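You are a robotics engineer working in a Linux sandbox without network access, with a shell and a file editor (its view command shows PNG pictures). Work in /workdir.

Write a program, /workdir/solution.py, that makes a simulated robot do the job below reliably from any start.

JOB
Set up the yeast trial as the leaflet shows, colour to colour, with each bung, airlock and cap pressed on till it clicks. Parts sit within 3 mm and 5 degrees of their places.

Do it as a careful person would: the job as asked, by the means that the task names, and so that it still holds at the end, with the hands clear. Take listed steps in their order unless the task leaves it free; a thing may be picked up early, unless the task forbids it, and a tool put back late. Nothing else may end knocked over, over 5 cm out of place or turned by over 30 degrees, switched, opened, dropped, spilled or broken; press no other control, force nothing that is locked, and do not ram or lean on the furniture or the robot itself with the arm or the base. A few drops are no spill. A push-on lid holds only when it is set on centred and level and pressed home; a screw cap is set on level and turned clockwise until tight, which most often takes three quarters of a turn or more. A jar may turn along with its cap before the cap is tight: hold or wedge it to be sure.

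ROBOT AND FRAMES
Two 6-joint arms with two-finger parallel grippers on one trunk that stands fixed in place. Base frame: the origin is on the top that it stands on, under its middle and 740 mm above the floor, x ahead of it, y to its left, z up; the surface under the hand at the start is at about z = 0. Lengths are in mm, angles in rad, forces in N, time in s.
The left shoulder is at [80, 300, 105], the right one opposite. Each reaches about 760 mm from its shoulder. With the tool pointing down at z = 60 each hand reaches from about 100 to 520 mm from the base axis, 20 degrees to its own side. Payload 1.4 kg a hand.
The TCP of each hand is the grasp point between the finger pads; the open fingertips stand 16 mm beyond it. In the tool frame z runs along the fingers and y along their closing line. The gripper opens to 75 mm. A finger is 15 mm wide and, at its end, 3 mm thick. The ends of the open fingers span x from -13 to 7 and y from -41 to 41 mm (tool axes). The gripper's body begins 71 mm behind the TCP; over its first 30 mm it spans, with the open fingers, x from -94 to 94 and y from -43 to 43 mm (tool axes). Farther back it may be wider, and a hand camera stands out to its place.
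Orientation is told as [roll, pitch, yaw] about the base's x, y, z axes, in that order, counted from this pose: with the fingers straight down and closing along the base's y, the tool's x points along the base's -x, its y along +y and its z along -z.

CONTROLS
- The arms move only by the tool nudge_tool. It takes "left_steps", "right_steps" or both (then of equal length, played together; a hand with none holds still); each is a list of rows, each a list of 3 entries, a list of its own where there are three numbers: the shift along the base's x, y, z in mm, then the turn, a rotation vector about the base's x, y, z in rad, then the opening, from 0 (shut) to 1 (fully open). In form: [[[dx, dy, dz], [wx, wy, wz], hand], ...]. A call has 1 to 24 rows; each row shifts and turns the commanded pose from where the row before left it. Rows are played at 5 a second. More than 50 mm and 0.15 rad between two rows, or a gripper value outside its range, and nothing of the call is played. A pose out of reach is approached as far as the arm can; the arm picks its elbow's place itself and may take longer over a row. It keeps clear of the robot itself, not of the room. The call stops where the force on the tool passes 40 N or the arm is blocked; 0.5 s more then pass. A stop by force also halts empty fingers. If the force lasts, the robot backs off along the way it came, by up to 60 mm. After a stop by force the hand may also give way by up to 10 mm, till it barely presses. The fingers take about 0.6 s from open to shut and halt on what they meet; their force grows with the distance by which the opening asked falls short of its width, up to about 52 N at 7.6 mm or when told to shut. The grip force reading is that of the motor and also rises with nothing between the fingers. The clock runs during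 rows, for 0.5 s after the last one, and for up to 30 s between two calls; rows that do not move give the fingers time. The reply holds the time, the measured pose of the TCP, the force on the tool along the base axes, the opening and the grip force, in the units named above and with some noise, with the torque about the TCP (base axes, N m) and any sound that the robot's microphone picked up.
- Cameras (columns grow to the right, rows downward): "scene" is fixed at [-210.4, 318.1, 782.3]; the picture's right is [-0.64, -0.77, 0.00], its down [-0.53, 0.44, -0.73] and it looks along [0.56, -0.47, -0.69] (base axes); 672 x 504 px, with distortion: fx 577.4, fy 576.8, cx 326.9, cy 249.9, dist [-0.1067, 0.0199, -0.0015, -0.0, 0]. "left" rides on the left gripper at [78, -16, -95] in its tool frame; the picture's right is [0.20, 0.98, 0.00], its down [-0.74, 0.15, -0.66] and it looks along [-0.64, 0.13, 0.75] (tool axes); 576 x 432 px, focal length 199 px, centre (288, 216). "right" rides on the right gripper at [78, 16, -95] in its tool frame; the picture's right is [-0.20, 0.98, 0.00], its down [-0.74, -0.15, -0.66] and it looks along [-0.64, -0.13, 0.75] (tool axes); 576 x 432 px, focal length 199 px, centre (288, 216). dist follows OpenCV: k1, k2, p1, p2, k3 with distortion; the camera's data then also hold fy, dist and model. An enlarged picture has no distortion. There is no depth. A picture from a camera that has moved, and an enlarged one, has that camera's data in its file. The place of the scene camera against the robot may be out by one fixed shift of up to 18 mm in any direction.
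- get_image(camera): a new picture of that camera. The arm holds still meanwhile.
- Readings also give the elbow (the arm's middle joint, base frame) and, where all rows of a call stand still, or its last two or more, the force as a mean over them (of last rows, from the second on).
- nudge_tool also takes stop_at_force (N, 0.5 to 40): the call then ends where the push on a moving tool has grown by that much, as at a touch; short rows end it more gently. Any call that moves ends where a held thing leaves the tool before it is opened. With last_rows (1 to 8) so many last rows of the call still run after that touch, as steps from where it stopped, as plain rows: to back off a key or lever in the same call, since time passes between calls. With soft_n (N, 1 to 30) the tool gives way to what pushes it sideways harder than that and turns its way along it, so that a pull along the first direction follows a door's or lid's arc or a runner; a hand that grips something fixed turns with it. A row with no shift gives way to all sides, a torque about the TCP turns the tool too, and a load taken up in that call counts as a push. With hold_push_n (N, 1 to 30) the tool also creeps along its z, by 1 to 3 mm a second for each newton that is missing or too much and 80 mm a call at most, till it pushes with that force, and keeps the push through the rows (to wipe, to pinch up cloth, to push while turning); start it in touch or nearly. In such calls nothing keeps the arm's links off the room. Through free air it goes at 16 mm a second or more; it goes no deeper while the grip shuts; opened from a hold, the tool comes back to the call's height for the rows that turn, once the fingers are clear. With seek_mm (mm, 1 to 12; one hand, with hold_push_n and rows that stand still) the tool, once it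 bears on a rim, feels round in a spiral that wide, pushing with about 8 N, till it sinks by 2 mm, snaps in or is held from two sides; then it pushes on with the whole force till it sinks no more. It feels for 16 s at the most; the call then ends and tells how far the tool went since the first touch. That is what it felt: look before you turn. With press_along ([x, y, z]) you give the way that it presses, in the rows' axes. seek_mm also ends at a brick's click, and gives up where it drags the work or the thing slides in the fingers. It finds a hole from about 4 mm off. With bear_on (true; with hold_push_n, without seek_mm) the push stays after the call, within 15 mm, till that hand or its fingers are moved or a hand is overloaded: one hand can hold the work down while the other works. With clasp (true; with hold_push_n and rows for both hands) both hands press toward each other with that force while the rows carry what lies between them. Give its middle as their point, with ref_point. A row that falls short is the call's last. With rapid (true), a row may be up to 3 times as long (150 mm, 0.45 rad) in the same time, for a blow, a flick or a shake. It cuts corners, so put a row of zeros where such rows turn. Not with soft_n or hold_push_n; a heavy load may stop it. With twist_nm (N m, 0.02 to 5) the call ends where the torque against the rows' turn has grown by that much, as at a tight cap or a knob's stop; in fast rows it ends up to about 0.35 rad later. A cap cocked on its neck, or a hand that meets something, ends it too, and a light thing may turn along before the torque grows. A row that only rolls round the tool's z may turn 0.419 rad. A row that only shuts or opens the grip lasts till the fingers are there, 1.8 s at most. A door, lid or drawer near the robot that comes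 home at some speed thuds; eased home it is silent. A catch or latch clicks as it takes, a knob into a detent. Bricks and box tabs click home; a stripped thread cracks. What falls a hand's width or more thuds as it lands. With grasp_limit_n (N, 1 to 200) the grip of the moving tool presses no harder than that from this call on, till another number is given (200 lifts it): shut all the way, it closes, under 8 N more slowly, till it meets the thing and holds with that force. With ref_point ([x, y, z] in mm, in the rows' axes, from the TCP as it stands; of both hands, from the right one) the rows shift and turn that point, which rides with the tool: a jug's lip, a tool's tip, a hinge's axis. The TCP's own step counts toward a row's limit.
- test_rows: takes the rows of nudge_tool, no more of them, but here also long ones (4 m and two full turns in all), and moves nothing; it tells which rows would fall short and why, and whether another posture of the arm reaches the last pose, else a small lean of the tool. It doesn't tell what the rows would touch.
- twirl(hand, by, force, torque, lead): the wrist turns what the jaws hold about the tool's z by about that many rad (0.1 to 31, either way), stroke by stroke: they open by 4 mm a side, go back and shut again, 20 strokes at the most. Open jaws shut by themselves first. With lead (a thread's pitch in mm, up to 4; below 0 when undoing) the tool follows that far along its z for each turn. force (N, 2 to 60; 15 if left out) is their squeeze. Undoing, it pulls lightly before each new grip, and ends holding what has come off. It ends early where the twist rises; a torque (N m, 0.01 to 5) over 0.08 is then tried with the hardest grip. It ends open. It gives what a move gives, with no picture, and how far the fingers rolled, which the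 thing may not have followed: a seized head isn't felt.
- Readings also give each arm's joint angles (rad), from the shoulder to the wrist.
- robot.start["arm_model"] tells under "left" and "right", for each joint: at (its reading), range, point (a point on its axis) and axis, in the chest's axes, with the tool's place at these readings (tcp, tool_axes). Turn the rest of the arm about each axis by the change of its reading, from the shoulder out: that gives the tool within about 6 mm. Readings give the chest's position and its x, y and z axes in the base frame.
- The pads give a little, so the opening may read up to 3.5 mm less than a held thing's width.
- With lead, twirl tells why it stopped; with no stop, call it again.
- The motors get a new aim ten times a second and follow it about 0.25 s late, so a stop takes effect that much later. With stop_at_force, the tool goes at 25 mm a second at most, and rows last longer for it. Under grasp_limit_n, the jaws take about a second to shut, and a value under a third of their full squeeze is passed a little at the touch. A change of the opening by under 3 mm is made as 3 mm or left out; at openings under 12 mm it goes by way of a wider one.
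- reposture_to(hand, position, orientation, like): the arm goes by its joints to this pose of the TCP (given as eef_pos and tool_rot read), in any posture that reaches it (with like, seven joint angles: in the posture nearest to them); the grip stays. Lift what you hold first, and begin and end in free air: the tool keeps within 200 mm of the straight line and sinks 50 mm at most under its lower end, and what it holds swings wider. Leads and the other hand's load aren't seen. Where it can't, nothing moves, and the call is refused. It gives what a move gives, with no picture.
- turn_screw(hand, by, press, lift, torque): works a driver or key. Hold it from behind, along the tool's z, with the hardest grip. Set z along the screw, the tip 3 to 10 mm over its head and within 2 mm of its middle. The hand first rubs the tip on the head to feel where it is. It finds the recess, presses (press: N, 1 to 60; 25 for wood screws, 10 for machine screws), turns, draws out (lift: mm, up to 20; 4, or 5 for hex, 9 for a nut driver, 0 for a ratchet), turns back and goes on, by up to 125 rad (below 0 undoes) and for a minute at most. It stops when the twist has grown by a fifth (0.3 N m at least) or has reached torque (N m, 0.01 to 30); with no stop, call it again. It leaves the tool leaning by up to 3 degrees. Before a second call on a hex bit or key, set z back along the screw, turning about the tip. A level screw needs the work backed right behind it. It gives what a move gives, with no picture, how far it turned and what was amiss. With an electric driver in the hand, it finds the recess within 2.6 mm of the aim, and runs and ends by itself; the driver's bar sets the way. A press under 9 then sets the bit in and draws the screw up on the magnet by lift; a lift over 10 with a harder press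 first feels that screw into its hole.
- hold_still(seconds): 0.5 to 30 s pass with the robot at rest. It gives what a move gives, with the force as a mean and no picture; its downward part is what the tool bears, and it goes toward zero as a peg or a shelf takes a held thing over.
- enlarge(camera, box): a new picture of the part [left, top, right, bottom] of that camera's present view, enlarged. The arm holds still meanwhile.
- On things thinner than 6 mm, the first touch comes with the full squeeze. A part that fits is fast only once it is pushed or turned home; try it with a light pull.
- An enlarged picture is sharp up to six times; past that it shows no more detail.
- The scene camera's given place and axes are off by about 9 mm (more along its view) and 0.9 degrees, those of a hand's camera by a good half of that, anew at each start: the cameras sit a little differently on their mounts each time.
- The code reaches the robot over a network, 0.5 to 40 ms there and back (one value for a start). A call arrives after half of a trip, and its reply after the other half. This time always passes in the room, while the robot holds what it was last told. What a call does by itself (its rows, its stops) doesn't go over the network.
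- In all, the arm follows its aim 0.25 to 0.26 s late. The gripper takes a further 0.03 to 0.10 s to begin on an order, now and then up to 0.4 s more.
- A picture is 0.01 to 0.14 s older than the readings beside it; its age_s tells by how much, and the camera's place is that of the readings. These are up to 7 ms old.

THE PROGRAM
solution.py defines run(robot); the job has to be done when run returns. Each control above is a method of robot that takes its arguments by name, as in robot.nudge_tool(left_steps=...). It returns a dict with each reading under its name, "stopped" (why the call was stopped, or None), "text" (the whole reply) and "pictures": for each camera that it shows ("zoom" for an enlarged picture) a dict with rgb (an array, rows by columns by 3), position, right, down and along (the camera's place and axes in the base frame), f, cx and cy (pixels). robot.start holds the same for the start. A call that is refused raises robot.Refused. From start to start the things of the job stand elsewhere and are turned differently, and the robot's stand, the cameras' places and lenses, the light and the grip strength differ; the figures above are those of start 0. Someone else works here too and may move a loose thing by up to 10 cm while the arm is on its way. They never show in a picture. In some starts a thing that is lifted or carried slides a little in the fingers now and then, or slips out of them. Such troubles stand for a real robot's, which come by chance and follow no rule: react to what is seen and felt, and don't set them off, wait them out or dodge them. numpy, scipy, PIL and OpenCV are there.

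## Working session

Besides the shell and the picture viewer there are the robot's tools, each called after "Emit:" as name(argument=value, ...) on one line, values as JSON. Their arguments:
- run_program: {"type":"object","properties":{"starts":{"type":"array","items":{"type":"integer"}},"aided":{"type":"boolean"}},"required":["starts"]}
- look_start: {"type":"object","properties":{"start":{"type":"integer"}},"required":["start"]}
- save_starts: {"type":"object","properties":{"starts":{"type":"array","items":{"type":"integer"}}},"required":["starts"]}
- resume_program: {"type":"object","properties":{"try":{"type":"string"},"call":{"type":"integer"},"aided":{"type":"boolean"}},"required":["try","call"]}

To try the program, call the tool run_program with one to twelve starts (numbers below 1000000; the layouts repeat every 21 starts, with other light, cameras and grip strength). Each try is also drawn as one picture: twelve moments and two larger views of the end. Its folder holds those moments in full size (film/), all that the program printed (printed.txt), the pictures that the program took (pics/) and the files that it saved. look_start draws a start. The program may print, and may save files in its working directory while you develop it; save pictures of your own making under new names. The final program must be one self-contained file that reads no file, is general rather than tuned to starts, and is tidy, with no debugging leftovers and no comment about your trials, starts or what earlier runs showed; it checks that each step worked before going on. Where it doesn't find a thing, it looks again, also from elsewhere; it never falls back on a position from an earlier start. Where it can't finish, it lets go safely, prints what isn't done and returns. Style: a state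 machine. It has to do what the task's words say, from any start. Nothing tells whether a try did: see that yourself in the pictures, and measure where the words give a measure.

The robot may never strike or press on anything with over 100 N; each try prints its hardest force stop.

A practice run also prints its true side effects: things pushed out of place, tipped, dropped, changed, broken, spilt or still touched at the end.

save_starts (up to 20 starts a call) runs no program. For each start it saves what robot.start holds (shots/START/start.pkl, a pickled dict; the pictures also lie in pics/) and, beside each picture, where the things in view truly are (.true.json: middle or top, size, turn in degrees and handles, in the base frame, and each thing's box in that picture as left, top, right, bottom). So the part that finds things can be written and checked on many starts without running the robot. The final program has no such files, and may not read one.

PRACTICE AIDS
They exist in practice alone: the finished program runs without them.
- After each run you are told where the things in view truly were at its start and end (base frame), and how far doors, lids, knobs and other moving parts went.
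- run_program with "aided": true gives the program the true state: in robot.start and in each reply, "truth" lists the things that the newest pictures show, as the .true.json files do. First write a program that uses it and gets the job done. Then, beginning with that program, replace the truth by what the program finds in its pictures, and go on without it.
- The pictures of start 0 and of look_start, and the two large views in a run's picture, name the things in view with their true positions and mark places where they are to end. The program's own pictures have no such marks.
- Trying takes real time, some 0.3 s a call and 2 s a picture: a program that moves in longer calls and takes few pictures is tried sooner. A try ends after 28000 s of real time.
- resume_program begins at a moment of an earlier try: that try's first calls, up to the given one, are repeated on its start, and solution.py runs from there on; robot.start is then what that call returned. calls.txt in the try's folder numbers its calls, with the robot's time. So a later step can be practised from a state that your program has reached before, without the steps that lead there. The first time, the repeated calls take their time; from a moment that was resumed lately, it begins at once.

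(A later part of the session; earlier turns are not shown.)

```bash
cd /workdir && cat m/k_job*; cat x/dev.py x/r1.py; cat build.py; cat lg
```

```text
# ---------------------------------------------------------------- the job

# How far a part may be from where it is expected: along, and about, the base's or the tool's axes.
AT_REST = np.array([5, 5, 2, 1.5 * DEG, 1.5 * DEG, 6 * DEG])
IN_HAND = np.array([4, 1.2, 4, 1.5 * DEG, 8 * DEG, 1.5 * DEG])
IN_STACK = np.array([3, 3, 2, 0.4 * DEG, 0.4 * DEG, 0])
JUST_SET = np.array([3, 3, 4, 4 * DEG, 4 * DEG, 0])
RACK_SPREAD = np.array([3, 3, 1, 0, 0, 0.5 * DEG])
FOUND = 0.3  # the share of its edges that shows a thing to be there
TRIES = 7    # for each part


class State(Enum):
    SURVEY = auto()
    CHOOSE = auto()
    APPROACH = auto()
    GRIP = auto()
    CARRY = auto()
    LINE_UP = auto()
    INSERT = auto()
    SET_DOWN = auto()
    RELEASE = auto()
    CHECK = auto()
    PRESS = auto()
    SEARCH = auto()
    RECOVER = auto()
    FINISH = auto()
    DONE = auto()


class Job:
    """The state machine. Each state is the method of its name, and gives the next state."""

    def __init__(self, robot):
        self.rig = Rig(robot)
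        self.world = self.rig.world
        self.arm = self.rig.arms[0]
        self.part = self.move = self.target = None
        self.snapped = False
        self.tries, self.last_seen = Counter(), {}

    def run(self):
        state = State.SURVEY
        while state is not State.DONE:
            log(state.name, self.part or '')  # DEV
            try:
                state = getattr(self, state.name.lower())()
            except Trouble as trouble:
                log('TROUBLE', trouble)  # DEV
                self.tries['troubles'] += 1
                if state is State.FINISH:
                    state = State.DONE
                elif state is State.SURVEY or self.tries['troubles'] > 25:
                    state = State.FINISH
                else:
                    state = State.RECOVER

    # ------------------------------------------------------------ helpers

    def support(self, part):
        """The thing that a part goes into or onto."""
        below = KINDS.index(part.kind) - 1
        return self.world.things.get('cork rack' if below < 0 else f'{part.colour} {KINDS[below]}')

    def seat(self, part):
        """The pose that a part has when it is home."""
        support = self.support(part)
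        if part.kind == 'bottle':
            return support.pose @ self.world.wells[part.colour]
        return support.pose @ shift(0, 0, support.shape.height - part.shape.sinks)

    def measure(self, thing, spread, axes=np.eye(3)):
        """Looks closely at a thing and corrects its pose. Tells whether it was seen."""
        blockers = [part for part in self.world.parts()
                    if part is not thing and length(part.middle - thing.middle) < 150]
        if thing.kind == 'rack':
            view = self.rig.look(self.arm)
            pose, score = fit(thing, [view], RACK_SPREAD, SEARCH[3:])
        else:
            view = self.rig.zoom(self.arm, apply(thing.pose, rings(*sum(thing.shape.profile, []))))
            pose, score = align(thing, view, spread, axes, blockers) if view else (thing.pose, 0.0)
        shot('m', thing, view, pose, score, blockers)  # DEV
        log('   measure', thing, score, ctr(thing, pose), 'd', difference(thing.pose, pose)[:3], tr(thing))  # DEV
        if score > FOUND:
            thing.pose = pose
        return score > FOUND

    def holding(self):
        return -12 < self.arm.width - self.part.shape.width < 4

    def check_grasp(self):
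        """Makes sure that the part is in the hand, and sees how it lies there."""
        arm, part = self.arm, self.part
        if not self.holding():
            raise Trouble(f'the {part} is not between the fingers')
        self.measure(part, IN_HAND, arm.tool()[:3, :3])
        arm.grasp = inverse(part.pose) @ arm.tool()

    def hold_at(self, height, step=10.0, within=0.8, trims=7):
        """Brings the held part, and above all its lower end, to a height over its target."""
        grasp = self.arm.grasp
        self.rig.settle(self.arm, shift(height * UP) @ self.target @ grasp, inverse(grasp)[:3, 3],
                        step, within, trims)

    def sight(self):
        """Looks at the support, aims at the seat anew, and gives the part's pose against it."""
        self.measure(self.support(self.part), IN_STACK)
        self.target = respun(self.seat(self.part), self.target)
        off = inverse(self.target) @ self.part.pose
        log('   line', self.part.pose[:3, 3] - self.target[:3, 3], lean(off) / DEG, tr(self.part))  # DEV
        return off

    def sink_to(self, height):
        """Lowers the held part till its lower end is this high over its target."""
        step = self.target[:3, 3] + height * self.target[:3, 2] - self.part.pose[:3, 3]
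        return self.rig.creep(self.arm, np.minimum(step, (np.inf, np.inf, 0)))

    def push_home(self, tool):
        """Pushes straight down from a pose of the tool, harder and harder, till there is a snap."""
        rig, arm, snaps = self.rig, self.arm, self.rig.snaps
        bias, aim = arm.bias() + DRAG * arm.heading, tool.copy()
        for push in range(6, 43, 4):
            aim[2, 3] = min(tool[2, 3], arm.tool()[2, 3])
            free = rig.glide(arm, aim, 3, push=push, bias=bias)
            off = difference(tool, arm.tool())
            log('   push', push, 'off', off[:3], off[3:] / DEG, 'F', arm.force, 'w', arm.width, tr(self.part), tr(self.support(self.part)))  # DEV
            if rig.snaps > snaps or not free:
                break
            aim[:2, 3] -= 0.5 * off[:2]
        self.snapped |= rig.snaps > snaps
        rig.glide(arm, arm.tool(), bias=bias)

    def withdraw(self):
        """Takes the hand straight away from where it is. Tells whether it had a free way."""
        arm = self.arm
        way = self.world.way_out(arm, arm.tool(), arm.width, self.world.obstacles(arm),
                                 arm.held and (arm.held, arm.grasp))
        return self.rig.glide(arm, shift(STAND_OFF * (UP if way is None else way)) @ arm.tool())

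    def lose(self, part):
        self.last_seen[str(part)] = part.middle * (1, 1, 0)
        self.world.things.pop(str(part), None)

    # ------------------------------------------------------------ states

    def survey(self):
        Survey(self.rig).run()
        save_state(self, 'state.pkl')  # DEV
        for thing in self.world.things.values(): log(thing, ctr(thing), tr(thing))  # DEV
        return State.CHOOSE

    def choose(self):
        """Picks the next move, keeping to the leaflet's order of the kinds of parts."""
        world = self.world
        save_state(self, f'state{LOG[1]}.pkl')  # DEV
        if any(self.tries[f'{colour} {kind}'] < TRIES for kind, colour in world.missing()):
            return State.SEARCH
        world.doubt = 0
        for kind in KINDS:
            due = [part for part in world.parts() if part.kind == kind and not part.home
                   and self.tries[str(part)] < TRIES and self.support(part)
                   and (kind == 'bottle' or self.support(part).home)]
            self.move = cheapest(plan_move(world, part, self.seat(part)) for part in due)
            if self.move:
                self.part, self.arm, self.snapped = self.move.part, self.move.take.arm, False
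                self.tries[str(self.part)] += 1
                self.tries['line-ups'] = self.tries['presses'] = 0
                grasp = inverse(self.part.pose) @ self.move.take.tool  # DEV
                log('   move', self.part, self.arm.name, self.move.role, self.move.cost, 'tilt', np.arctan2(length(grasp[:2, 2]) * np.sign(grasp[2, 0] * -1), -grasp[2, 2]) / DEG, self.arm.solve(self.move.take.tool) / DEG)  # DEV
                return State.APPROACH
        return State.FINISH

    def approach(self):
        rig, arm, part, take = self.rig, self.arm, self.part, self.move.take
        rig.park(self.world.other(arm))
        arm.opening = part.shape.width + WIDE_GAP
        rig.travel(arm, arm.solve(shift(STAND_OFF * take.way) @ take.tool))
        grasp = inverse(part.pose) @ take.tool
        for share in (1, 0.5):
            rig.settle(arm, shift(share * STAND_OFF * take.way) @ part.pose @ grasp, within=3)
            if not self.measure(part, AT_REST):
                self.lose(part)
                raise Trouble(f'the {part} is not where it was')
        take.tool = part.pose @ grasp
        return State.GRIP

    def grip(self):
        rig, arm, part = self.rig, self.arm, self.part
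        rig.settle(arm, self.move.take.tool, step=6, within=1.3)
        rig.set_fingers(arm, 0, grasp_limit_n=part.shape.squeeze)
        log('   grip', arm.width, rig.reply[arm.name + '_gripper_force'], arm.force)  # DEV
        if not self.holding():
            raise Trouble(f'the fingers missed the {part}')
        arm.held, arm.grasp = part, inverse(part.pose) @ arm.tool()
        if not self.withdraw():
            raise Trouble(f'the {part} did not come away')
        self.check_grasp()
        return State.CARRY

    def carry(self):
        arm, part, move = self.arm, self.part, self.move
        stance = Stances(self.world, arm, part, move.goal, move.role, arm.grasp[None]).cheapest()
        if stance is None:
            raise Trouble(f'the {part} cannot be put there the way it is held')
        self.target = stance.tool @ inverse(arm.grasp)
        rise = HOVER + (part.shape.sinks if move.role == 'seat' else 10)
        log('   stance', stance.cost, arm.solve(stance.tool) / DEG)  # DEV
        self.rig.travel(arm, arm.solve(shift(rise * UP) @ stance.tool))
        return State.LINE_UP if move.role == 'seat' else State.SET_DOWN

    def line_up(self):
        """Comes down towards the seat in small steps, and looks and corrects before each."""
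        shape = self.part.shape
        self.tries['line-ups'] += 1
        for _ in range(3):
            self.hold_at(shape.sinks + HOVER, within=2.5)
            self.check_grasp()
            if lean(self.sight()) < 1.5 * DEG:
                break
        for gap in (10, 7, 4.5, 3.5, 3, 2.5, 2, 2, 2, 2):
            self.sink_to(shape.sinks + gap)
            if gap == 4.5:
                self.check_grasp()
            if length(self.sight()[:2, 3]) < np.interp(gap, (2, 4.5, 7), (0.9, 0.5, 0)):
                break
        return State.INSERT

    def insert(self):
        """Lowers the part onto its catch. A hard one is pushed home in the grip."""
        rig, arm, part, shape = self.rig, self.arm, self.part, self.part.shape
        for height in (shape.sinks - 4, shape.catch + 1):
            free = self.sink_to(height)
            miss = difference(shift(height * UP) @ self.target, part.pose)
            log('   in', miss[:3], miss[3:] / DEG, 'F', arm.force, 'w', arm.width, tr(part), tr(self.support(part)))  # DEV
            if not free or miss[2] > 3.5:
                if self.tries['line-ups'] < 3:
                    return State.LINE_UP
                raise Trouble(f'the {part} does not go in')
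        if shape.catch and not shape.soft:
            self.push_home(shift(shape.catch * UP) @ self.target @ arm.grasp)
        return State.RELEASE

    def set_down(self):
        self.check_grasp()
        self.hold_at(8, within=2)
        self.rig.glide(self.arm, shift(-1.5 * UP) @ self.target @ self.arm.grasp, 3)
        return State.RELEASE

    def release(self):
        rig, arm, part = self.rig, self.arm, self.part
        arm.held = None
        rig.set_fingers(arm, part.shape.width + NARROW_GAP)
        part.pose = shift(part.shape.catch * UP * (self.move.role == 'seat' and not self.snapped)) @ self.target
        self.withdraw()
        return State.CHECK

    def check(self):
        """Sees whether the part lies where it was put, is still to be pressed, or is home."""
        part = self.part
        if not self.measure(part, JUST_SET if self.move.role == 'seat' else AT_REST):
            self.lose(part)
        elif self.move.role == 'seat':
            self.measure(self.support(part), IN_STACK)
            off = inverse(self.seat(part)) @ part.pose
            log('   check', off[:3, 3], lean(off) / DEG, self.snapped)  # DEV
            if length(off[:2, 3]) < 4 and lean(off) < 10 * DEG and off[2, 3] < part.shape.catch + 5:
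                if self.snapped or not part.shape.catch:
                    part.home = True
                elif self.tries['presses'] < 3:
                    return State.PRESS
        return State.CHOOSE

    def press(self):
        """Presses on the part's top with the fingertips."""
        rig, arm, part = self.rig, self.arm, self.part
        self.tries['presses'] += 1
        top = shift(apply(self.seat(part), part.shape.height * UP)[0, :2].tolist() + [part.pose[2, 3]])
        stance = Stances(self.world, arm, part, top, 'press', touches(part)).cheapest()
        if stance is None:
            raise Trouble(f'the top of the {part} is out of reach')
        log('   stance', stance.cost, arm.solve(stance.tool) / DEG)  # DEV
        arm.opening = part.shape.tips
        rig.travel(arm, arm.solve(shift(25 * UP) @ stance.tool))
        rig.settle(arm, shift(14 * UP) @ stance.tool, within=2.5)
        for gap in (9, 5, 2):
            rig.creep(arm, stance.tool[:3, 3] + gap * UP - arm.tool()[:3, 3])
        self.push_home(stance.tool)
        rig.glide(arm, shift(30 * UP) @ stance.tool)
        part.pose = shift(-part.shape.catch * self.snapped * UP) @ part.pose
        return State.CHECK

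    def recover(self):
        """Frees the hand after trouble: it puts down what it still holds, or opens, and rises."""
        rig, arm, part, world = self.rig, self.arm, self.part, self.world
        if arm.held and self.holding():
            self.withdraw()
            self.check_grasp()
            for pose in resting_places(world, part, lean(part.pose) > 45 * DEG or part.kind == 'airlock'):
                if Stances(world, arm, part, pose, 'leave', arm.grasp[None]).cheapest():
                    self.move = replace(self.move, goal=pose, role='leave')
                    return State.CARRY
            return State.FINISH
        if arm.opening == 0:
            arm.held = None
            self.lose(part)
            rig.set_fingers(arm, part.shape.width + WIDE_GAP)
        for _ in range(3):
            if arm.tool()[2, 3] < 150:
                self.withdraw()
        return State.CHOOSE

    def search(self):
        """Looks for a missing part, in widening circles round the place where it was last seen."""
        rig, world = self.rig, self.world
        kind, colour = min(world.missing(), key=lambda each: self.tries[f'{each[1]} {each[0]}'])
        name, views = f'{colour} {kind}', []
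        world.doubt = world.missing_height()
        table = table_grid(40).reshape(-1, 3)
        away = length(table - self.last_seen.get(name, np.zeros(3)))
        for radius, count in ((110, 3), (300, 5), (2000, 10)):
            targets = table[away < radius]
            for arm in world.arms:
                own = targets[targets[:, 1] * arm.side > 0]
                if len(own) >= len(targets) / 3:
                    views += rig.tour(arm, own, count, 220)
            for part in find_parts(views, colour, [kind], world.things.values()):
                world.things[name] = part
                log('   found', part, ctr(part), tr(part))  # DEV
                return State.CHOOSE
        self.tries[name] += TRIES // 2 + 1
        return State.CHOOSE

    def finish(self):
        for arm in self.world.arms:
            self.rig.park(arm)
        return State.DONE


import pickle,time,os,traceback
np.set_printoptions(precision=1,suppress=True,linewidth=220)
LOG=[None,0,0.0];TRACE=[];SHOTS=[];TRUTH={}
def log(*a):
    a=[round(float(x),2) if isinstance(x,(float,np.floating)) else x for x in a]
    if LOG[0] is None: print(*a)
    else: print(f'[{LOG[1]} {LOG[2]:.0f}s]',*a,file=LOG[0],flush=True)
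def trace(g,arm,r):
    LOG[2]=r['time_s']
    TRACE.append(dict(n=LOG[1],arm=arm.name,aim=arm.aim,reading=arm.reading,f=arm.force,m=r[arm.name+'_moment'],w=arm.width,gf=r[arm.name+'_gripper_force'],t=r['time_s'],held=str(arm.held)))
def raw(v):
    R=v.reported
    return dict(arm=v.arm.name,pic=dict(png=cv2.imencode('.png',v.rgb)[1],f=v.focal,cx=v.centre[0],cy=v.centre[1],position=R[:3,3],right=R[:3,0],down=R[:3,1],along=R[:3,2]),heading=v.backlash/DRAG,reading=v.reading,width=v.opening,other=v.other[1:])
def cooked(r,arms):
    a=arms[r['arm']=='right'];o=arms[r['arm']=='left'];a.reading,a.width=r['reading'],r['width'];a.angles=a.motor_angles(a.reading)
    a.heading=r.get('heading',np.zeros(6));v=View(a,dict(r['pic'],rgb=cv2.imdecode(r['pic']['png'],1)));v.other=(o,*r['other']);return v
def crop(thing,v,size=300,pose=None,tint=True,reach=3):
    pose=thing.pose if pose is None else pose
    P,N=outline(thing,pose,v)
    if len(P)==0: return np.zeros((size,size,3),'u1')
    px,dep=v.project(P);q=np.clip(px,0,v.size);c=(q.min(0)+q.max(0))/2;h=np.ptp(q,axis=0).max()*.7+4;s=size/2/h
    M=np.array([[s,0,size/2-(c[0]-.5)*s],[0,s,size/2-(c[1]-.5)*s]]);img=cv2.warpAffine(v.rgb[...,::-1],M,(size,size),flags=cv2.INTER_CUBIC)
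    if tint: m=cv2.warpAffine(v.tinted(thing.colour)*255,M,(size,size))>127;img[cv2.morphologyEx(m.astype('u1'),cv2.MORPH_GRADIENT,np.ones((2,2)))>0]=(255,255,0)
    off=find_edges(v,thing.colour,px,N,max(1.5,reach*v.focal/dep.mean()));seen=v.shows(P,past_hand=thing is not v.arm.held)
    for p,n,o,k in zip(px,N,off,seen):
        cv2.circle(img,((p-c)*s+size/2).astype(int).tolist(),1,(0,255,0) if k else (0,90,0),-1)
        if o==o and k: cv2.circle(img,((p+n*o-c)*s+size/2).astype(int).tolist(),1,(255,0,255),-1)
    return img
def shot(tag,thing,v,pose,score,blockers=()):
    if v is None: return
    os.makedirs('fits',exist_ok=True)
    im=cv2.resize(crop(thing,v,300,pose,tint=False),(340,255)) if thing.kind=='rack' else wire(thing,v,pose,255,blockers)
    cv2.putText(im,f'{LOG[1]} {thing} {score:.2f}',(2,12),0,.45,(255,255,255),1);cv2.imwrite(f'fits/{LOG[1]:04d}_{tag}_{thing.kind}.jpg',im)
    h=v.arm.held
    pickle.dump(dict(tag=tag,kind=thing.kind,colour=thing.colour,prior=thing.pose,pose=pose,score=score,blockers=[(b.kind,b.colour,b.pose) for b in blockers],held=thing is h,load=h and (h.kind,h.colour,h.pose),views=[raw(v)],truth=dict(TRUTH)),open(f'fits/{LOG[1]:04d}_{tag}_{thing.kind}.pkl','wb'))
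class Counted:
    def __init__(s,robot): s.r=robot;s.start=robot.start;s.Refused=robot.Refused
    def __getattr__(s,n):
        def f(**k):
            LOG[1]+=1;r=getattr(s.r,n)(**k)
            for l in r['text'].split('\n'):
                if any(w in l.lower() for w in ('click','thud','sound','heard','crack')): log('SOUND',l[:200])
            T=r.get('truth')
            if T:
                for t in (T['things'] if isinstance(T,dict) else T): TRUTH[t['name'].replace('trial ','').replace('dust ','')]=dict(t,n=LOG[1])
            return r
        return f
def tr(p):
    t=TRUTH.get(str(p))
    return '' if not t else f"T{LOG[1]-t['n']}:{t['centre']} tilt {t['tilt']} yaw {t['yaw']}"
def ctr(p,pose=None):
    pose=p.pose if pose is None else pose
    return f"{(pose@[0,0,p.shape.height/2,1])[:3]} lean {lean(pose)/DEG:.1f}"
def save_state(job,name):
    W=job.world
    pickle.dump(dict(n=LOG[1],arms=[{k:v for k,v in vars(a).items() if k!='held'} for a in W.arms],things={k:vars(t) for k,t in W.things.items()},wells=W.wells,extra={k:v for k,v in vars(W).items() if k in ('known',)}),open(name,'wb'))
def load_world(name):
    d=pickle.load(open(name,'rb'));arms=[]
    for v in d['arms']:
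        a=Arm.__new__(Arm);a.heading=np.zeros(6);vars(a).update(v,held=None);arms.append(a)
    W=World(arms);W.things={k:Thing(**v) for k,v in d['things'].items()};W.wells=d['wells']
    if abs(list(W.wells.values())[0][1,3])+abs(list(W.wells.values())[1][1,3])>1e-6: W.wells={k:shift(round((inverse(W.things['cork rack'].pose)@w)[0,3]),0,WELL_FLOOR) for k,w in W.wells.items()}
    W.doubt=0;LOG[1]=d['n']
    return W
def resumed(robot,name):
    W=load_world(name);pics={h:dict(position=[0,0,0],right=[1,0,0],down=[0,1,0],along=[0,0,1]) for h in ('left','right')}
    r=Counted(robot);n=LOG[1];r.start=dict(r.hold_still(seconds=.5),pictures=pics);job=Job(r);job.world=job.rig.world=W;job.rig.arms=W.arms
    for a in W.arms: a.update(r.start)
    job.survey=lambda:State.CHOOSE
    return job
def wire(thing,v,pose,size=400,blockers=()):
    P,N=wireframe(thing,pose,v,blockers);img=cv2.resize(v.rgb[...,::-1],(size*4//3,size),interpolation=cv2.INTER_AREA);s=size/v.size[1]
    if len(P):
        o,S=edge_strengths(v,P,N,3);S=(S*(np.abs(o)<.35)).max(1)
        for p,k in zip(v.project(P)[0],S): cv2.circle(img,((p*s-.5)*16).astype(int).tolist(),20,(0,255,0) if k>.4 else (255,0,255),-1,cv2.LINE_AA,4)
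    return img


def run(robot):
    LOG[0]=open('log.txt','w');job=resumed(robot,open('/workdir/resume.txt').read().strip()) if robot.start['time_s']>0 else Job(Counted(robot))
    try: job.run()
    except Exception: log(traceback.format_exc());print(traceback.format_exc()[-600:])
    pickle.dump(TRACE,open('trace.pkl','wb'))
    print('home',sum(p.home for p in job.world.parts()),'snaps',job.rig.snaps,'troubles',job.tries['troubles'],'calls',LOG[1],'t',LOG[2])
"""build.py [final] extra...  -> solution.py (or lib.py)"""
import sys,glob,re
args=sys.argv[1:]
src=''.join(open(f).read() for f in sorted(glob.glob('/workdir/m/[a-y]*_*.py')))
open('/workdir/lib.py','w').write(src)
if args and args[0]=='final':
    src='\n'.join(l for l in src.split('\n') if not l.rstrip().endswith('# DEV')).rstrip()+'\n'
    open('/workdir/solution.py','w').write(src)
elif args:
    open('/workdir/solution.py','w').write(src+''.join(open(a).read() for a in args))
#!/bin/bash
# lg RUN from to [exclude]
awk -F'[[ ]' -v a=${2:-0} -v b=${3:-99999} '/^\[/{n=$2} n>=a && n<=b' runs/$1*/log.txt | grep -Ev "${4:-settle}" | cut -c1-${5:-190}
```

View /workdir/start0/pics/000_scene.png

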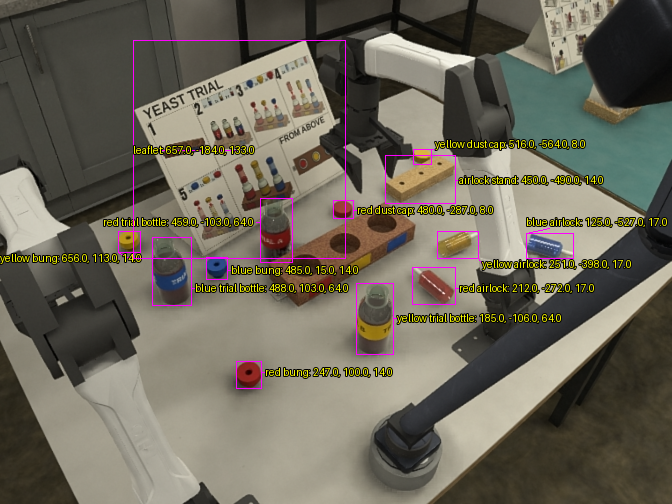

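```bash
cd /workdir && cat x/e4.py; ls x tmp runs; cat tmp/p1.py; cat tmp/sh.py; cat py
```

```text
def run(robot):
    LOG[0]=open('log.txt','w');job=resumed(robot,open('/workdir/resume.txt').read().strip());g=job.rig;W=job.world;a=job.arm=W.arms[0]
    np.set_printoptions(precision=2,suppress=True,linewidth=220,floatmode='fixed',sign=' ');R=np.random.default_rng(0)
    try:
        g.park(W.arms[1])
        for q in ([-33,13,-6,65,2,-4],[-49.6,37,-38.8,64,-6.6,7],[-20,-8,15,30,10,-15],[-50,22,-20,30,0,0]):
            q=np.array(q)*DEG;T=a.motor_pose(q);T[2,3]=max(T[2,3],175);g.travel(a,a.motor_angles(T))
            for mm in (1.5,3,8):
                E=[]
                for rep in range(9):
                    o=np.r_[R.uniform(-1.5,1.5,2),0];e=[];h=0
                    for to in (20,2,-6):
                        n=2 if to>h else int(np.ceil((h-to)/mm))
                        g.play(a,[shift(o+z*UP)@T for z in np.linspace(h,to,n+1)[1:]]);h=to
                        d=difference(a.aim,a.reading)[:3];e.append(turn(2,-q[0])[:3,:3]@d)
                    E.append(e)
                E=np.array(E)[1:];log(q/DEG,mm,'mean',E[:,1].mean(0),'sd',E[:,1].std(0),'| then mean',(E[:,2]-E[:,1]).mean(0),'sd',(E[:,2]-E[:,1]).std(0),'abs sd',E[:,2].std(0))
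    except Exception: log(traceback.format_exc())
    pickle.dump(TRACE,open('trace.pkl','wb'))
runs:
002_start0
003_start0
004_start0
004_start21
004_start42
005_start12
005_start14
005_start17
005_start2
006_start14
007_start14
008_start0
008_start11
008_start14
008_start18
008_start19
008_start8
009_start12
009_start19
009_start2
009_start5
010_start1
010_start12
011_start1
011_start12
012_start1
013_start4
014_start1
015_start4
016_start1
017_start1
018_start1
019_start1
020_start1
021_start1
022_start1
023_start1
024_start1

tmp:
a.png
b.png
c.png
dv.py
e1.py
fr.py
j1.py
j2.py
lay.py
m_bak1
m_bak2
mask.png
o1.txt
o2.txt
p1.py
plot.py
q1.py
q2.py
q3.py
q4.py
q5.py
q6.py
q7.py
q8.py
q9.py
sh.py
t1.py
t2.py
t3.py
t4.py
t5.py
t6.py
t7.py
tr.py
w.py

x:
dev.py
e1.py
e2.py
e3.py
e4.py
r1.py
s1.py
s2.py
from w import *
def desc(m):
    if m is None: return 'NONE'
    al=np.degrees(np.arctan2(m.grasp[0,2],-m.grasp[2,2]))
    return f"{m.arm.name[0]}{al:.0f}{'' if m.role=='seat' else '>'}({m.cost:.0f})"
for s in map(int,sys.argv[1:]):
    W=tworld(s);out=[];t0=time.time()
    for k in KINDS:
        for c in COLOURS:
            p=W.things.get(f'{c} {k}')
            seat=W.wells[c]@shift(0,0,{'bottle':0,'bung':114,'airlock':124,'cap':200}[k])
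            if p is None: W.things[f'{c} {k}']=Thing(k,c,seat);continue
            d=''
            for i in range(3):
                m=plan_move(W,p,seat);d+=desc(m)
                if m is None: d+=str(p.middle.round());break
                p.pose=m.goal
                if m.role=='seat':break
            p.pose=seat;out.append(d)
        out.append('|')
    print(s,' '.join(out),round(time.time()-t0),flush=True)
import sys,glob,cv2,numpy as np
run=sys.argv[1];ims=[]
for n in sys.argv[2:]:
    if '-' in n and n[0].isdigit():
        a,b=map(int,n.split(':')[0].split('-'));k=n.split(':')[1] if ':' in n else ''
        fs=[f for f in sorted(glob.glob(f'/workdir/runs/{run}*/fits/*{k}.jpg')) if a<=int(f.split('/')[-1][:4])<=b]
    else: fs=glob.glob(f'/workdir/runs/{run}*/fits/{int(n):04d}*.jpg')
    ims+=[cv2.resize(cv2.imread(f),(340,255)) for f in fs]
ims=ims[:16];c=min(4,len(ims));ims+=[0*ims[0]]*(-len(ims)%c)
cv2.imwrite('/workdir/tmp/a.png',np.vstack([np.hstack(ims[i:i+c]) for i in range(0,len(ims),c)]))
#!/bin/bash
cd /workdir && python3 build.py && OMP_NUM_THREADS=1 OPENBLAS_NUM_THREADS=1 PYTHONPATH=/workdir:/workdir/tmp:$PYTHONPATH python3 "$@"
```

```bash
cd /workdir && ./lg 023 236 420 'settle|measure' 200 | head -120
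```

```text
[240 337s] GRIP red bung
[242 341s]    grip 35.0 7.7 [-0.8  0.7  0.4]
[244 342s] CARRY red bung
[244 342s]    stance 3.37 [-32.8  14.   -7.2  65.4   1.3  -3.8]
[245 346s] LINE_UP red bung
[248 347s]    line [-2.6  0.2 27.1] 0.42 T0:[366.0, 97.0, 163.0] tilt 0 yaw 12.0
[250 348s]    line [-2.5  2.8 26. ] 0.57 T0:[366.0, 99.0, 162.0] tilt 0 yaw 12.0
[252 349s]    line [-1.5  1.8 21.3] 0.82 T0:[367.0, 98.0, 157.0] tilt 1 yaw 12.0
[255 350s]    line [ 0.4  0.3 18.9] 0.57 T0:[369.0, 97.0, 155.0] tilt 0 yaw 12.0
[257 352s]    line [ 0.7 -0.1 17.1] 0.56 T0:[369.0, 96.0, 153.0] tilt 0 yaw 12.0
[259 352s]    line [ 0.7 -0.  16.6] 0.63 T0:[369.0, 96.0, 153.0] tilt 0 yaw 12.0
[261 353s]    line [-0.6 -0.6 16. ] 0.8 T0:[368.0, 96.0, 152.0] tilt 1 yaw 12.0
[263 354s]    line [-1.4 -0.4 14.9] 0.99 T0:[367.0, 96.0, 151.0] tilt 1 yaw 12.0
[265 355s]    line [-0.2  0.7 14.9] 0.93 T0:[368.0, 97.0, 151.0] tilt 1 yaw 12.0
[265 355s] INSERT red bung
[266 356s]    in [0.5 0.9 1.2] [0.8 0.5 0.3] F [ 1.4 -1.   1.5] w 37.1 T0:[369.0, 97.0, 147.0] tilt 1 yaw 12.0 T0:[369.0, 96.0, 72.0] tilt 0 yaw 173.0
[267 357s]    in [ 0.3 -0.4 -0.5] [0.9 0.5 0.2] F [ 1.8 -0.4  1.2] w 37.1 T0:[369.0, 96.0, 143.0] tilt 1 yaw 12.0 T0:[369.0, 96.0, 72.0] tilt 0 yaw 173.0
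[267 357s] RELEASE red bung
[269 360s] CHECK red bung
[271 360s]    check [ 0.7 -0.1 -0.9] 0.28 False
[271 360s] PRESS red bung
[271 360s]    stance 2.91 [-32.3  15.2 -12.2  69.3   0.4  -3.4]
[277 367s]    push 6 off [-0.4  0.7 -0.4] [-0.   0.4 -0.2] F [-2.2  1.8  4.7] w 18.2 T0:[369.0, 96.0, 136.0] tilt 0 yaw 12.0 T0:[369.0, 96.0, 72.0] tilt 0 yaw 173.0
[278 367s]    push 10 off [-0.3  1.2 -0.8] [ 0.1  0.3 -0.1] F [ 0.  -0.2 11. ] w 18.2 T0:[369.0, 96.0, 136.0] tilt 0 yaw 12.0 T0:[369.0, 96.0, 72.0] tilt 0 yaw 173.0
[279 368s]    push 14 off [-0.8  0.3 -1.5] [ 0.1  0.4 -0.3] F [-0.9  0.3 16.3] w 18.2 T0:[369.0, 96.0, 136.0] tilt 0 yaw 12.0 T0:[369.0, 96.0, 72.0] tilt 0 yaw 173.0
[280 369s]    push 18 off [-0.6  0.7 -1.9] [ 0.1  0.3 -0.2] F [-1.2  0.6 19.5] w 18.2 T0:[369.0, 96.0, 136.0] tilt 0 yaw 12.0 T0:[369.0, 96.0, 72.0] tilt 0 yaw 173.0
[281 370s]    push 22 off [-0.3  0.9 -3. ] [ 0.3  0.7 -0.2] F [-4.3  2.1 21.3] w 18.2 T0:[369.0, 96.0, 136.0] tilt 0 yaw 12.0 T0:[369.0, 96.0, 72.0] tilt 0 yaw 173.0
[282 370s]    push 26 off [-1.2  0.7 -6.7] [ 0.7  1.1 -0.3] F [-1.4  1.7 24.7] w 18.2 T0:[369.0, 96.0, 136.0] tilt 0 yaw 12.0 T0:[369.0, 96.0, 72.0] tilt 0 yaw 173.0
[283 371s]    push 30 off [-1.2  0.9 -8.8] [ 0.6  0.9 -0.3] F [-3.6  2.5 32.5] w 18.2 T0:[369.0, 96.0, 136.0] tilt 0 yaw 12.0 T0:[369.0, 96.0, 72.0] tilt 0 yaw 173.0
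[284 373s]    push 34 off [-0.3  0.1 -1.6] [-0.3 -0.4 -0.3] F [-3.8  2.  15. ] w 18.2 T0:[369.0, 96.0, 136.0] tilt 0 yaw 12.0 T0:[369.0, 96.0, 72.0] tilt 0 yaw 173.0
[286 375s] CHECK red bung
[288 375s]    check [ 1.3  0.4 -1.1] 0.36 False
[288 375s] PRESS red bung
[288 375s]    stance 2.92 [-32.4  15.3 -12.4  69.4   0.4  -3.5]
[294 381s]    push 6 off [-0.6 -0.5 -0.3] [-0.1 -0.2  0.2] F [0.9 0.3 7. ] w 18.2 T0:[369.0, 96.0, 136.0] tilt 0 yaw 12.0 T0:[369.0, 96.0, 72.0] tilt 0 yaw 173.0
[295 382s]    push 10 off [-0.5 -0.8 -1.1] [0.  0.  0.1] F [-1.2  1.9  7.3] w 18.2 T0:[369.0, 96.0, 136.0] tilt 0 yaw 12.0 T0:[369.0, 96.0, 72.0] tilt 0 yaw 173.0
[296 382s]    push 14 off [-0.3 -0.8 -1.9] [0.1 0.1 0.1] F [-2.   1.7 12.4] w 18.2 T0:[369.0, 96.0, 136.0] tilt 0 yaw 12.0 T0:[369.0, 96.0, 72.0] tilt 0 yaw 173.0
[297 383s]    push 18 off [-0.3 -0.7 -2.3] [0.1 0.1 0.1] F [-2.8  0.9 14.9] w 18.2 T0:[369.0, 96.0, 136.0] tilt 0 yaw 12.0 T0:[369.0, 96.0, 72.0] tilt 0 yaw 173.0
[298 384s]    push 22 off [-0.2 -0.7 -3. ] [0.  0.  0.1] F [-2.9  2.5 21.5] w 18.2 T0:[369.0, 96.0, 136.0] tilt 0 yaw 12.0 T0:[369.0, 96.0, 72.0] tilt 0 yaw 173.0
[299 384s]    push 26 off [-0.3 -0.  -5.3] [0.1 0.2 0.1] F [-2.4  1.3 24. ] w 18.2 T0:[369.0, 96.0, 136.0] tilt 0 yaw 12.0 T0:[369.0, 96.0, 72.0] tilt 0 yaw 173.0
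[300 385s]    push 30 off [-1.  -0.2 -8.4] [0.3 0.4 0.1] F [-2.9  1.1 25. ] w 18.2 T0:[369.0, 96.0, 136.0] tilt 0 yaw 12.0 T0:[369.0, 96.0, 72.0] tilt 0 yaw 173.0
[301 386s]    push 34 off [-0.4  0.2 -9.7] [0.3 0.5 0.2] F [-2.7  1.2 36.2] w 18.2 T0:[370.0, 96.0, 136.0] tilt 0 yaw 12.0 T0:[369.0, 96.0, 72.0] tilt 0 yaw 173.0
[302 387s]    push 38 off [ 0.  -0.3 -1.9] [-0.9 -1.   0.2] F [-3.1  1.  15.2] w 18.2 T0:[370.0, 95.0, 136.0] tilt 0 yaw 12.0 T0:[369.0, 96.0, 72.0] tilt 0 yaw 173.0
[304 389s] CHECK red bung
[306 389s]    check [ 1.7  0.5 -0.7] 0.28 False
[306 389s] PRESS red bung
[306 389s]    stance 2.9 [-32.4  15.3 -12.4  69.4   0.4  -3.5]
[312 395s]    push 6 off [-0.6  0.4 -0.6] [-0.2 -0.1  0. ] F [-0.2 -0.5  5.8] w 18.2 T0:[370.0, 96.0, 136.0] tilt 0 yaw 12.0 T0:[369.0, 96.0, 72.0] tilt 0 yaw 173.0
[313 396s]    push 10 off [-0.6  0.1 -1.1] [-0.1 -0.  -0.1] F [-3.   2.5  7. ] w 18.2 T0:[370.0, 96.0, 136.0] tilt 0 yaw 12.0 T0:[369.0, 96.0, 72.0] tilt 0 yaw 173.0
[314 397s]    push 14 off [-0.4  0.4 -1.5] [ 0.1  0.1 -0. ] F [-3.2  2.1 12.4] w 18.2 T0:[370.0, 96.0, 136.0] tilt 0 yaw 12.0 T0:[369.0, 96.0, 72.0] tilt 0 yaw 173.0
[315 398s]    push 18 off [-0.3  0.2 -2.6] [ 0.1  0.3 -0. ] F [-2.   1.3 18.8] w 18.2 T0:[370.0, 95.0, 136.0] tilt 0 yaw 12.0 T0:[369.0, 96.0, 72.0] tilt 0 yaw 173.0
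[316 398s]    push 22 off [-0.   0.3 -2.9] [0.2 0.5 0.1] F [-4.2  1.8 20.7] w 18.2 T0:[370.0, 95.0, 136.0] tilt 0 yaw 12.0 T0:[369.0, 96.0, 72.0] tilt 0 yaw 173.0
[317 399s]    push 26 off [-0.4  0.4 -5.3] [0.3 0.6 0. ] F [-2.3  1.  23.8] w 18.2 T0:[370.0, 96.0, 136.0] tilt 0 yaw 12.0 T0:[369.0, 96.0, 72.0] tilt 0 yaw 173.0
[318 400s]    push 30 off [-0.8  0.9 -8.5] [0.4 0.7 0. ] F [-2.9  1.4 28.3] w 18.2 T0:[370.0, 95.0, 136.0] tilt 0 yaw 12.0 T0:[369.0, 96.0, 72.0] tilt 0 yaw 173.0
[319 401s]    push 34 off [-0.3  1.  -9.8] [0.3 0.8 0. ] F [-5.3  2.  36.9] w 18.2 T0:[370.0, 95.0, 136.0] tilt 0 yaw 12.0 T0:[370.0, 96.0, 72.0] tilt 0 yaw 173.0
[320 402s]    push 38 off [ 0.2  0.8 -1.9] [-0.6 -0.6  0.1] F [-2.4  1.8 14.5] w 18.2 T0:[370.0, 95.0, 136.0] tilt 0 yaw 12.0 T0:[370.0, 96.0, 72.0] tilt 0 yaw 173.0
[322 404s] CHECK red bung
[324 404s]    check [ 0.6  0.3 -1.1] 0.44 False
[324 404s] CHOOSE red bung
[324 404s]    move yellow bung left seat 4.32 tilt 20.0 [  7.3  -2.8  39.   42.5 -14.5  44.5]
[324 404s] APPROACH yellow bung
[329 413s] GRIP yellow bung
[333 418s]    grip 33.2 5.6 [ 1.1  0.2 -0. ]
[335 420s] CARRY yellow bung
[335 420s]    stance 3.55 [-42.7  27.6 -26.   69.9   0.2  -4.1]
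[336 425s] LINE_UP yellow bung
[339 427s]    line [-1.3  1.2 25.4] 0.13 T0:[367.0, 3.0, 162.0] tilt 0 yaw 118.0
[341 428s]    line [-0.5  0.4 26.6] 0.06 T0:[367.0, 3.0, 163.0] tilt 0 yaw 118.0
[343 429s]    line [-2.5  2.3 21.4] 0.76 T0:[366.0, 4.0, 158.0] tilt 1 yaw 118.0
[346 430s]    line [-0.4  0.4 19.4] 0.6 T0:[368.0, 2.0, 156.0] tilt 1 yaw 118.0
[348 431s]    line [ 0.1 -0.5 17.9] 0.62 T0:[369.0, 1.0, 154.0] tilt 1 yaw 118.0
[348 431s] INSERT yellow bung
[349 433s]    in [ 1.  -0.9 -2.6] [0.7 0.6 0.4] F [ 3.6 -1.   1.6] w 35.0 T0:[370.0, 0.0, 143.0] tilt 2 yaw 117.0 T0:[371.0, 0.0, 72.0] tilt 0 yaw -153.0
[350 434s]    in [ 1.  -0.5  0.1] [0.6 0.5 0.3] F [-0.9  0.3 -4.3] w 35.0 T0:[370.0, 1.0, 143.0] tilt 3 yaw 117.0 T0:[371.0, 1.0, 72.0] tilt 0 yaw -153.0
[350 434s] RELEASE yellow bung
[351 435s] TROUBLE the left arm cannot reach there
[351 435s] RECOVER yellow bung
[351 435s] CHOOSE yellow bung
[351 435s]    move blue bung left seat 4.98 tilt 30.0 [ -1.7 -17.4  51.7  53.8  29.7 -81.5]
[351 435s] APPROACH blue bung
[357 449s] GRIP blue bung
[361 454s]    grip 33.6 7.0 [ 0.5 -0.3  0.5]
[363 456s] CARRY blue bung
[363 456s]    stance 4.3 [-49.6  37.  -38.8  64.   -6.6   7. ]
[365 465s] LINE_UP blue bung
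[373 470s]    line [-1.5 -1.1 22.5] 0.71 T0:[367.0, -97.0, 159.0] tilt 1 yaw -84.0
[375 471s]    line [-0.1  1.6 20.1] 1.12 T0:[368.0, -95.0, 157.0] tilt 1 yaw -83.0
[377 472s]    line [ 2.1 -1.1 25.5] 0.14 T0:[370.0, -97.0, 162.0] tilt 0 yaw -83.0
[380 474s]    line [-3.   4.3 13.4] 1.76 T0:[366.0, -92.0, 150.0] tilt 2 yaw -83.0
[382 475s]    line [ 1.9 -1.2 17.3] 0.56 T0:[370.0, -97.0, 154.0] tilt 0 yaw -83.0
[384 476s]    line [-1.   0.8 10.9] 1.78 T0:[367.0, -95.0, 148.0] tilt 3 yaw -83.0
[386 477s]    line [-1.2 -0.6 13.8] 1.37 T0:[368.0, -97.0, 151.0] tilt 2 yaw -83.0
[388 478s]    line [ 0.6 -2.2 17. ] 0.74 T0:[369.0, -98.0, 154.0] tilt 2 yaw -83.0
[390 479s]    line [-1.   1.2 11.9] 1.62 T0:[368.0, -95.0, 148.0] tilt 2 yaw -83.0
[392 480s]    line [ 0.5 -0.4 15.2] 0.97 T0:[369.0, -96.0, 152.0] tilt 2 yaw -83.0
[392 480s] INSERT blue bung
[393 481s]    in [-0.2  0.5  0.7] [ 0.9  0.7 -0.1] F [ 2.  -0.5  6.9] w 35.0 T0:[368.0, -95.0, 148.0] tilt 4 yaw -82.0 T0:[370.0, -96.0, 72.0] tilt 0 yaw 30.0
[394 482s]    in [0.7 0.3 2.1] [ 0.6  0.4 -0. ] F [ 1.3 -1.7  7.6] w 35.0 T0:[369.0, -95.0, 146.0] tilt 5 yaw -82.0 T0:[370.0, -96.0, 72.0] tilt 0 yaw 30.0
[394 482s] RELEASE blue bung
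[396 485s] CHECK blue bung
[398 485s]    check [-2.2  1.3  9.1] 5.71 False
[398 485s] PRESS blue bung
[398 485s]    stance 3.63 [-45.8  30.  -29.9  56.8 -21.7  26. ]
[404 492s]    push 6 off [ 1.1 -1.2 -2.6] [-0.1 -0.  -0.2] F [ 2.3 -2.8  3.5] w 17.8 T0:[369.0, -96.0, 143.0] tilt 7 yaw -72.0 T0:[370.0, -96.0, 72.0] tilt 0 yaw 30.0
[405 492s]    push 10 off [ 2.7 -4.4 -4.1] [-1.1 -0.7 -0.3] F [ 2.  -2.2  4.9] w 17.8 T0:[370.0, -97.0, 143.0] tilt 5 yaw -60.0 T0:[370.0, -96.0, 72.0] tilt 0 yaw 30.0
[406 494s]    push 14 off [ 3.7 -7.3 -5.2] [-2.1 -1.2 -0.5] F [ 1.8 -2.6  8.7] w 17.8 T0:[370.0, -97.0, 143.0] tilt 5 yaw -60.0 T0:[370.0, -96.0, 72.0] tilt 0 yaw 30.0
[407 495s]    push 18 off [ 2.  -7.3 -6.5] [-2.9 -1.  -1.1] F [ 0.2 -1.7  6.5] w 17.8 T0:[370.0, -97.0, 143.0] tilt 6 yaw -60.0 T0:[370.0, -96.0, 72.0] tilt 0 yaw 30.0
[408 497s]    push 22 off [ 3.7 -8.4 -7.9] [-3.9 -1.7 -1.3] F [ 2.5 -2.9  8.5] w 18.2 T0:[367.0, -95.0, 143.0] tilt 6 yaw -60.0 T0:[369.0, -95.0, 73.0] tilt 1 yaw 30.0
[409 500s]    push 26 off [  1.2  -7.8 -10.4] [-4.7 -1.6 -1.8] F [ 2.3 -5.5  8.5] w 18.2 T0:[367.0, -89.0, 144.0] tilt 3 yaw -60.0 T0:[369.0, -92.0, 73.0] tilt 4 yaw 30.0
[410 502s]    push 30 off [  0.7  -5.5 -11.8] [-5.2 -1.7 -2.3] F [ 1.3 -3.7 11.2] w 18.5 T0:[367.0, -86.0, 144.0] tilt 2 yaw -60.0 T0:[368.0, -91.0, 74.0] tilt 5 yaw 29.0
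[411 505s]    push 34 off [  2.   -7.4 -13.4] [-6.2 -2.  -2.7] F [ 1.  -7.  12.4] w 18.5 T0:[368.0, -88.0, 144.0] tilt 4 yaw -60.0 T0:[369.0, -91.0, 74.0] tilt 4 yaw 30.0
[412 508s]    push 38 off [  1.7  -6.4 -14.6] [-6.9 -2.3 -3. ] F [ 1.  -6.9 15.2] w 18.5 T0:[368.0, -87.0, 144.0] tilt 3 yaw -60.0 T0:[369.0, -91.0, 74.0] tilt 5 yaw 30.0
[413 511s]    push 42 off [  2.   -4.8 -16.3] [-7.4 -2.6 -3.2] F [ 1.7 -7.7 14.9] w 18.5 T0:[368.0, -85.0, 144.0] tilt 3 yaw -59.0 T0:[369.0, -91.0, 74.0] tilt 6 yaw 30.0
[415 513s] CHECK blue bung
[417 513s]    check [-0.  -0.1  6. ] 1.35 False
[417 513s] PRESS blue bung
[417 513s]    stance 3.69 [-44.4  34.  -36.2  63.5 -27.9  36.6]
```

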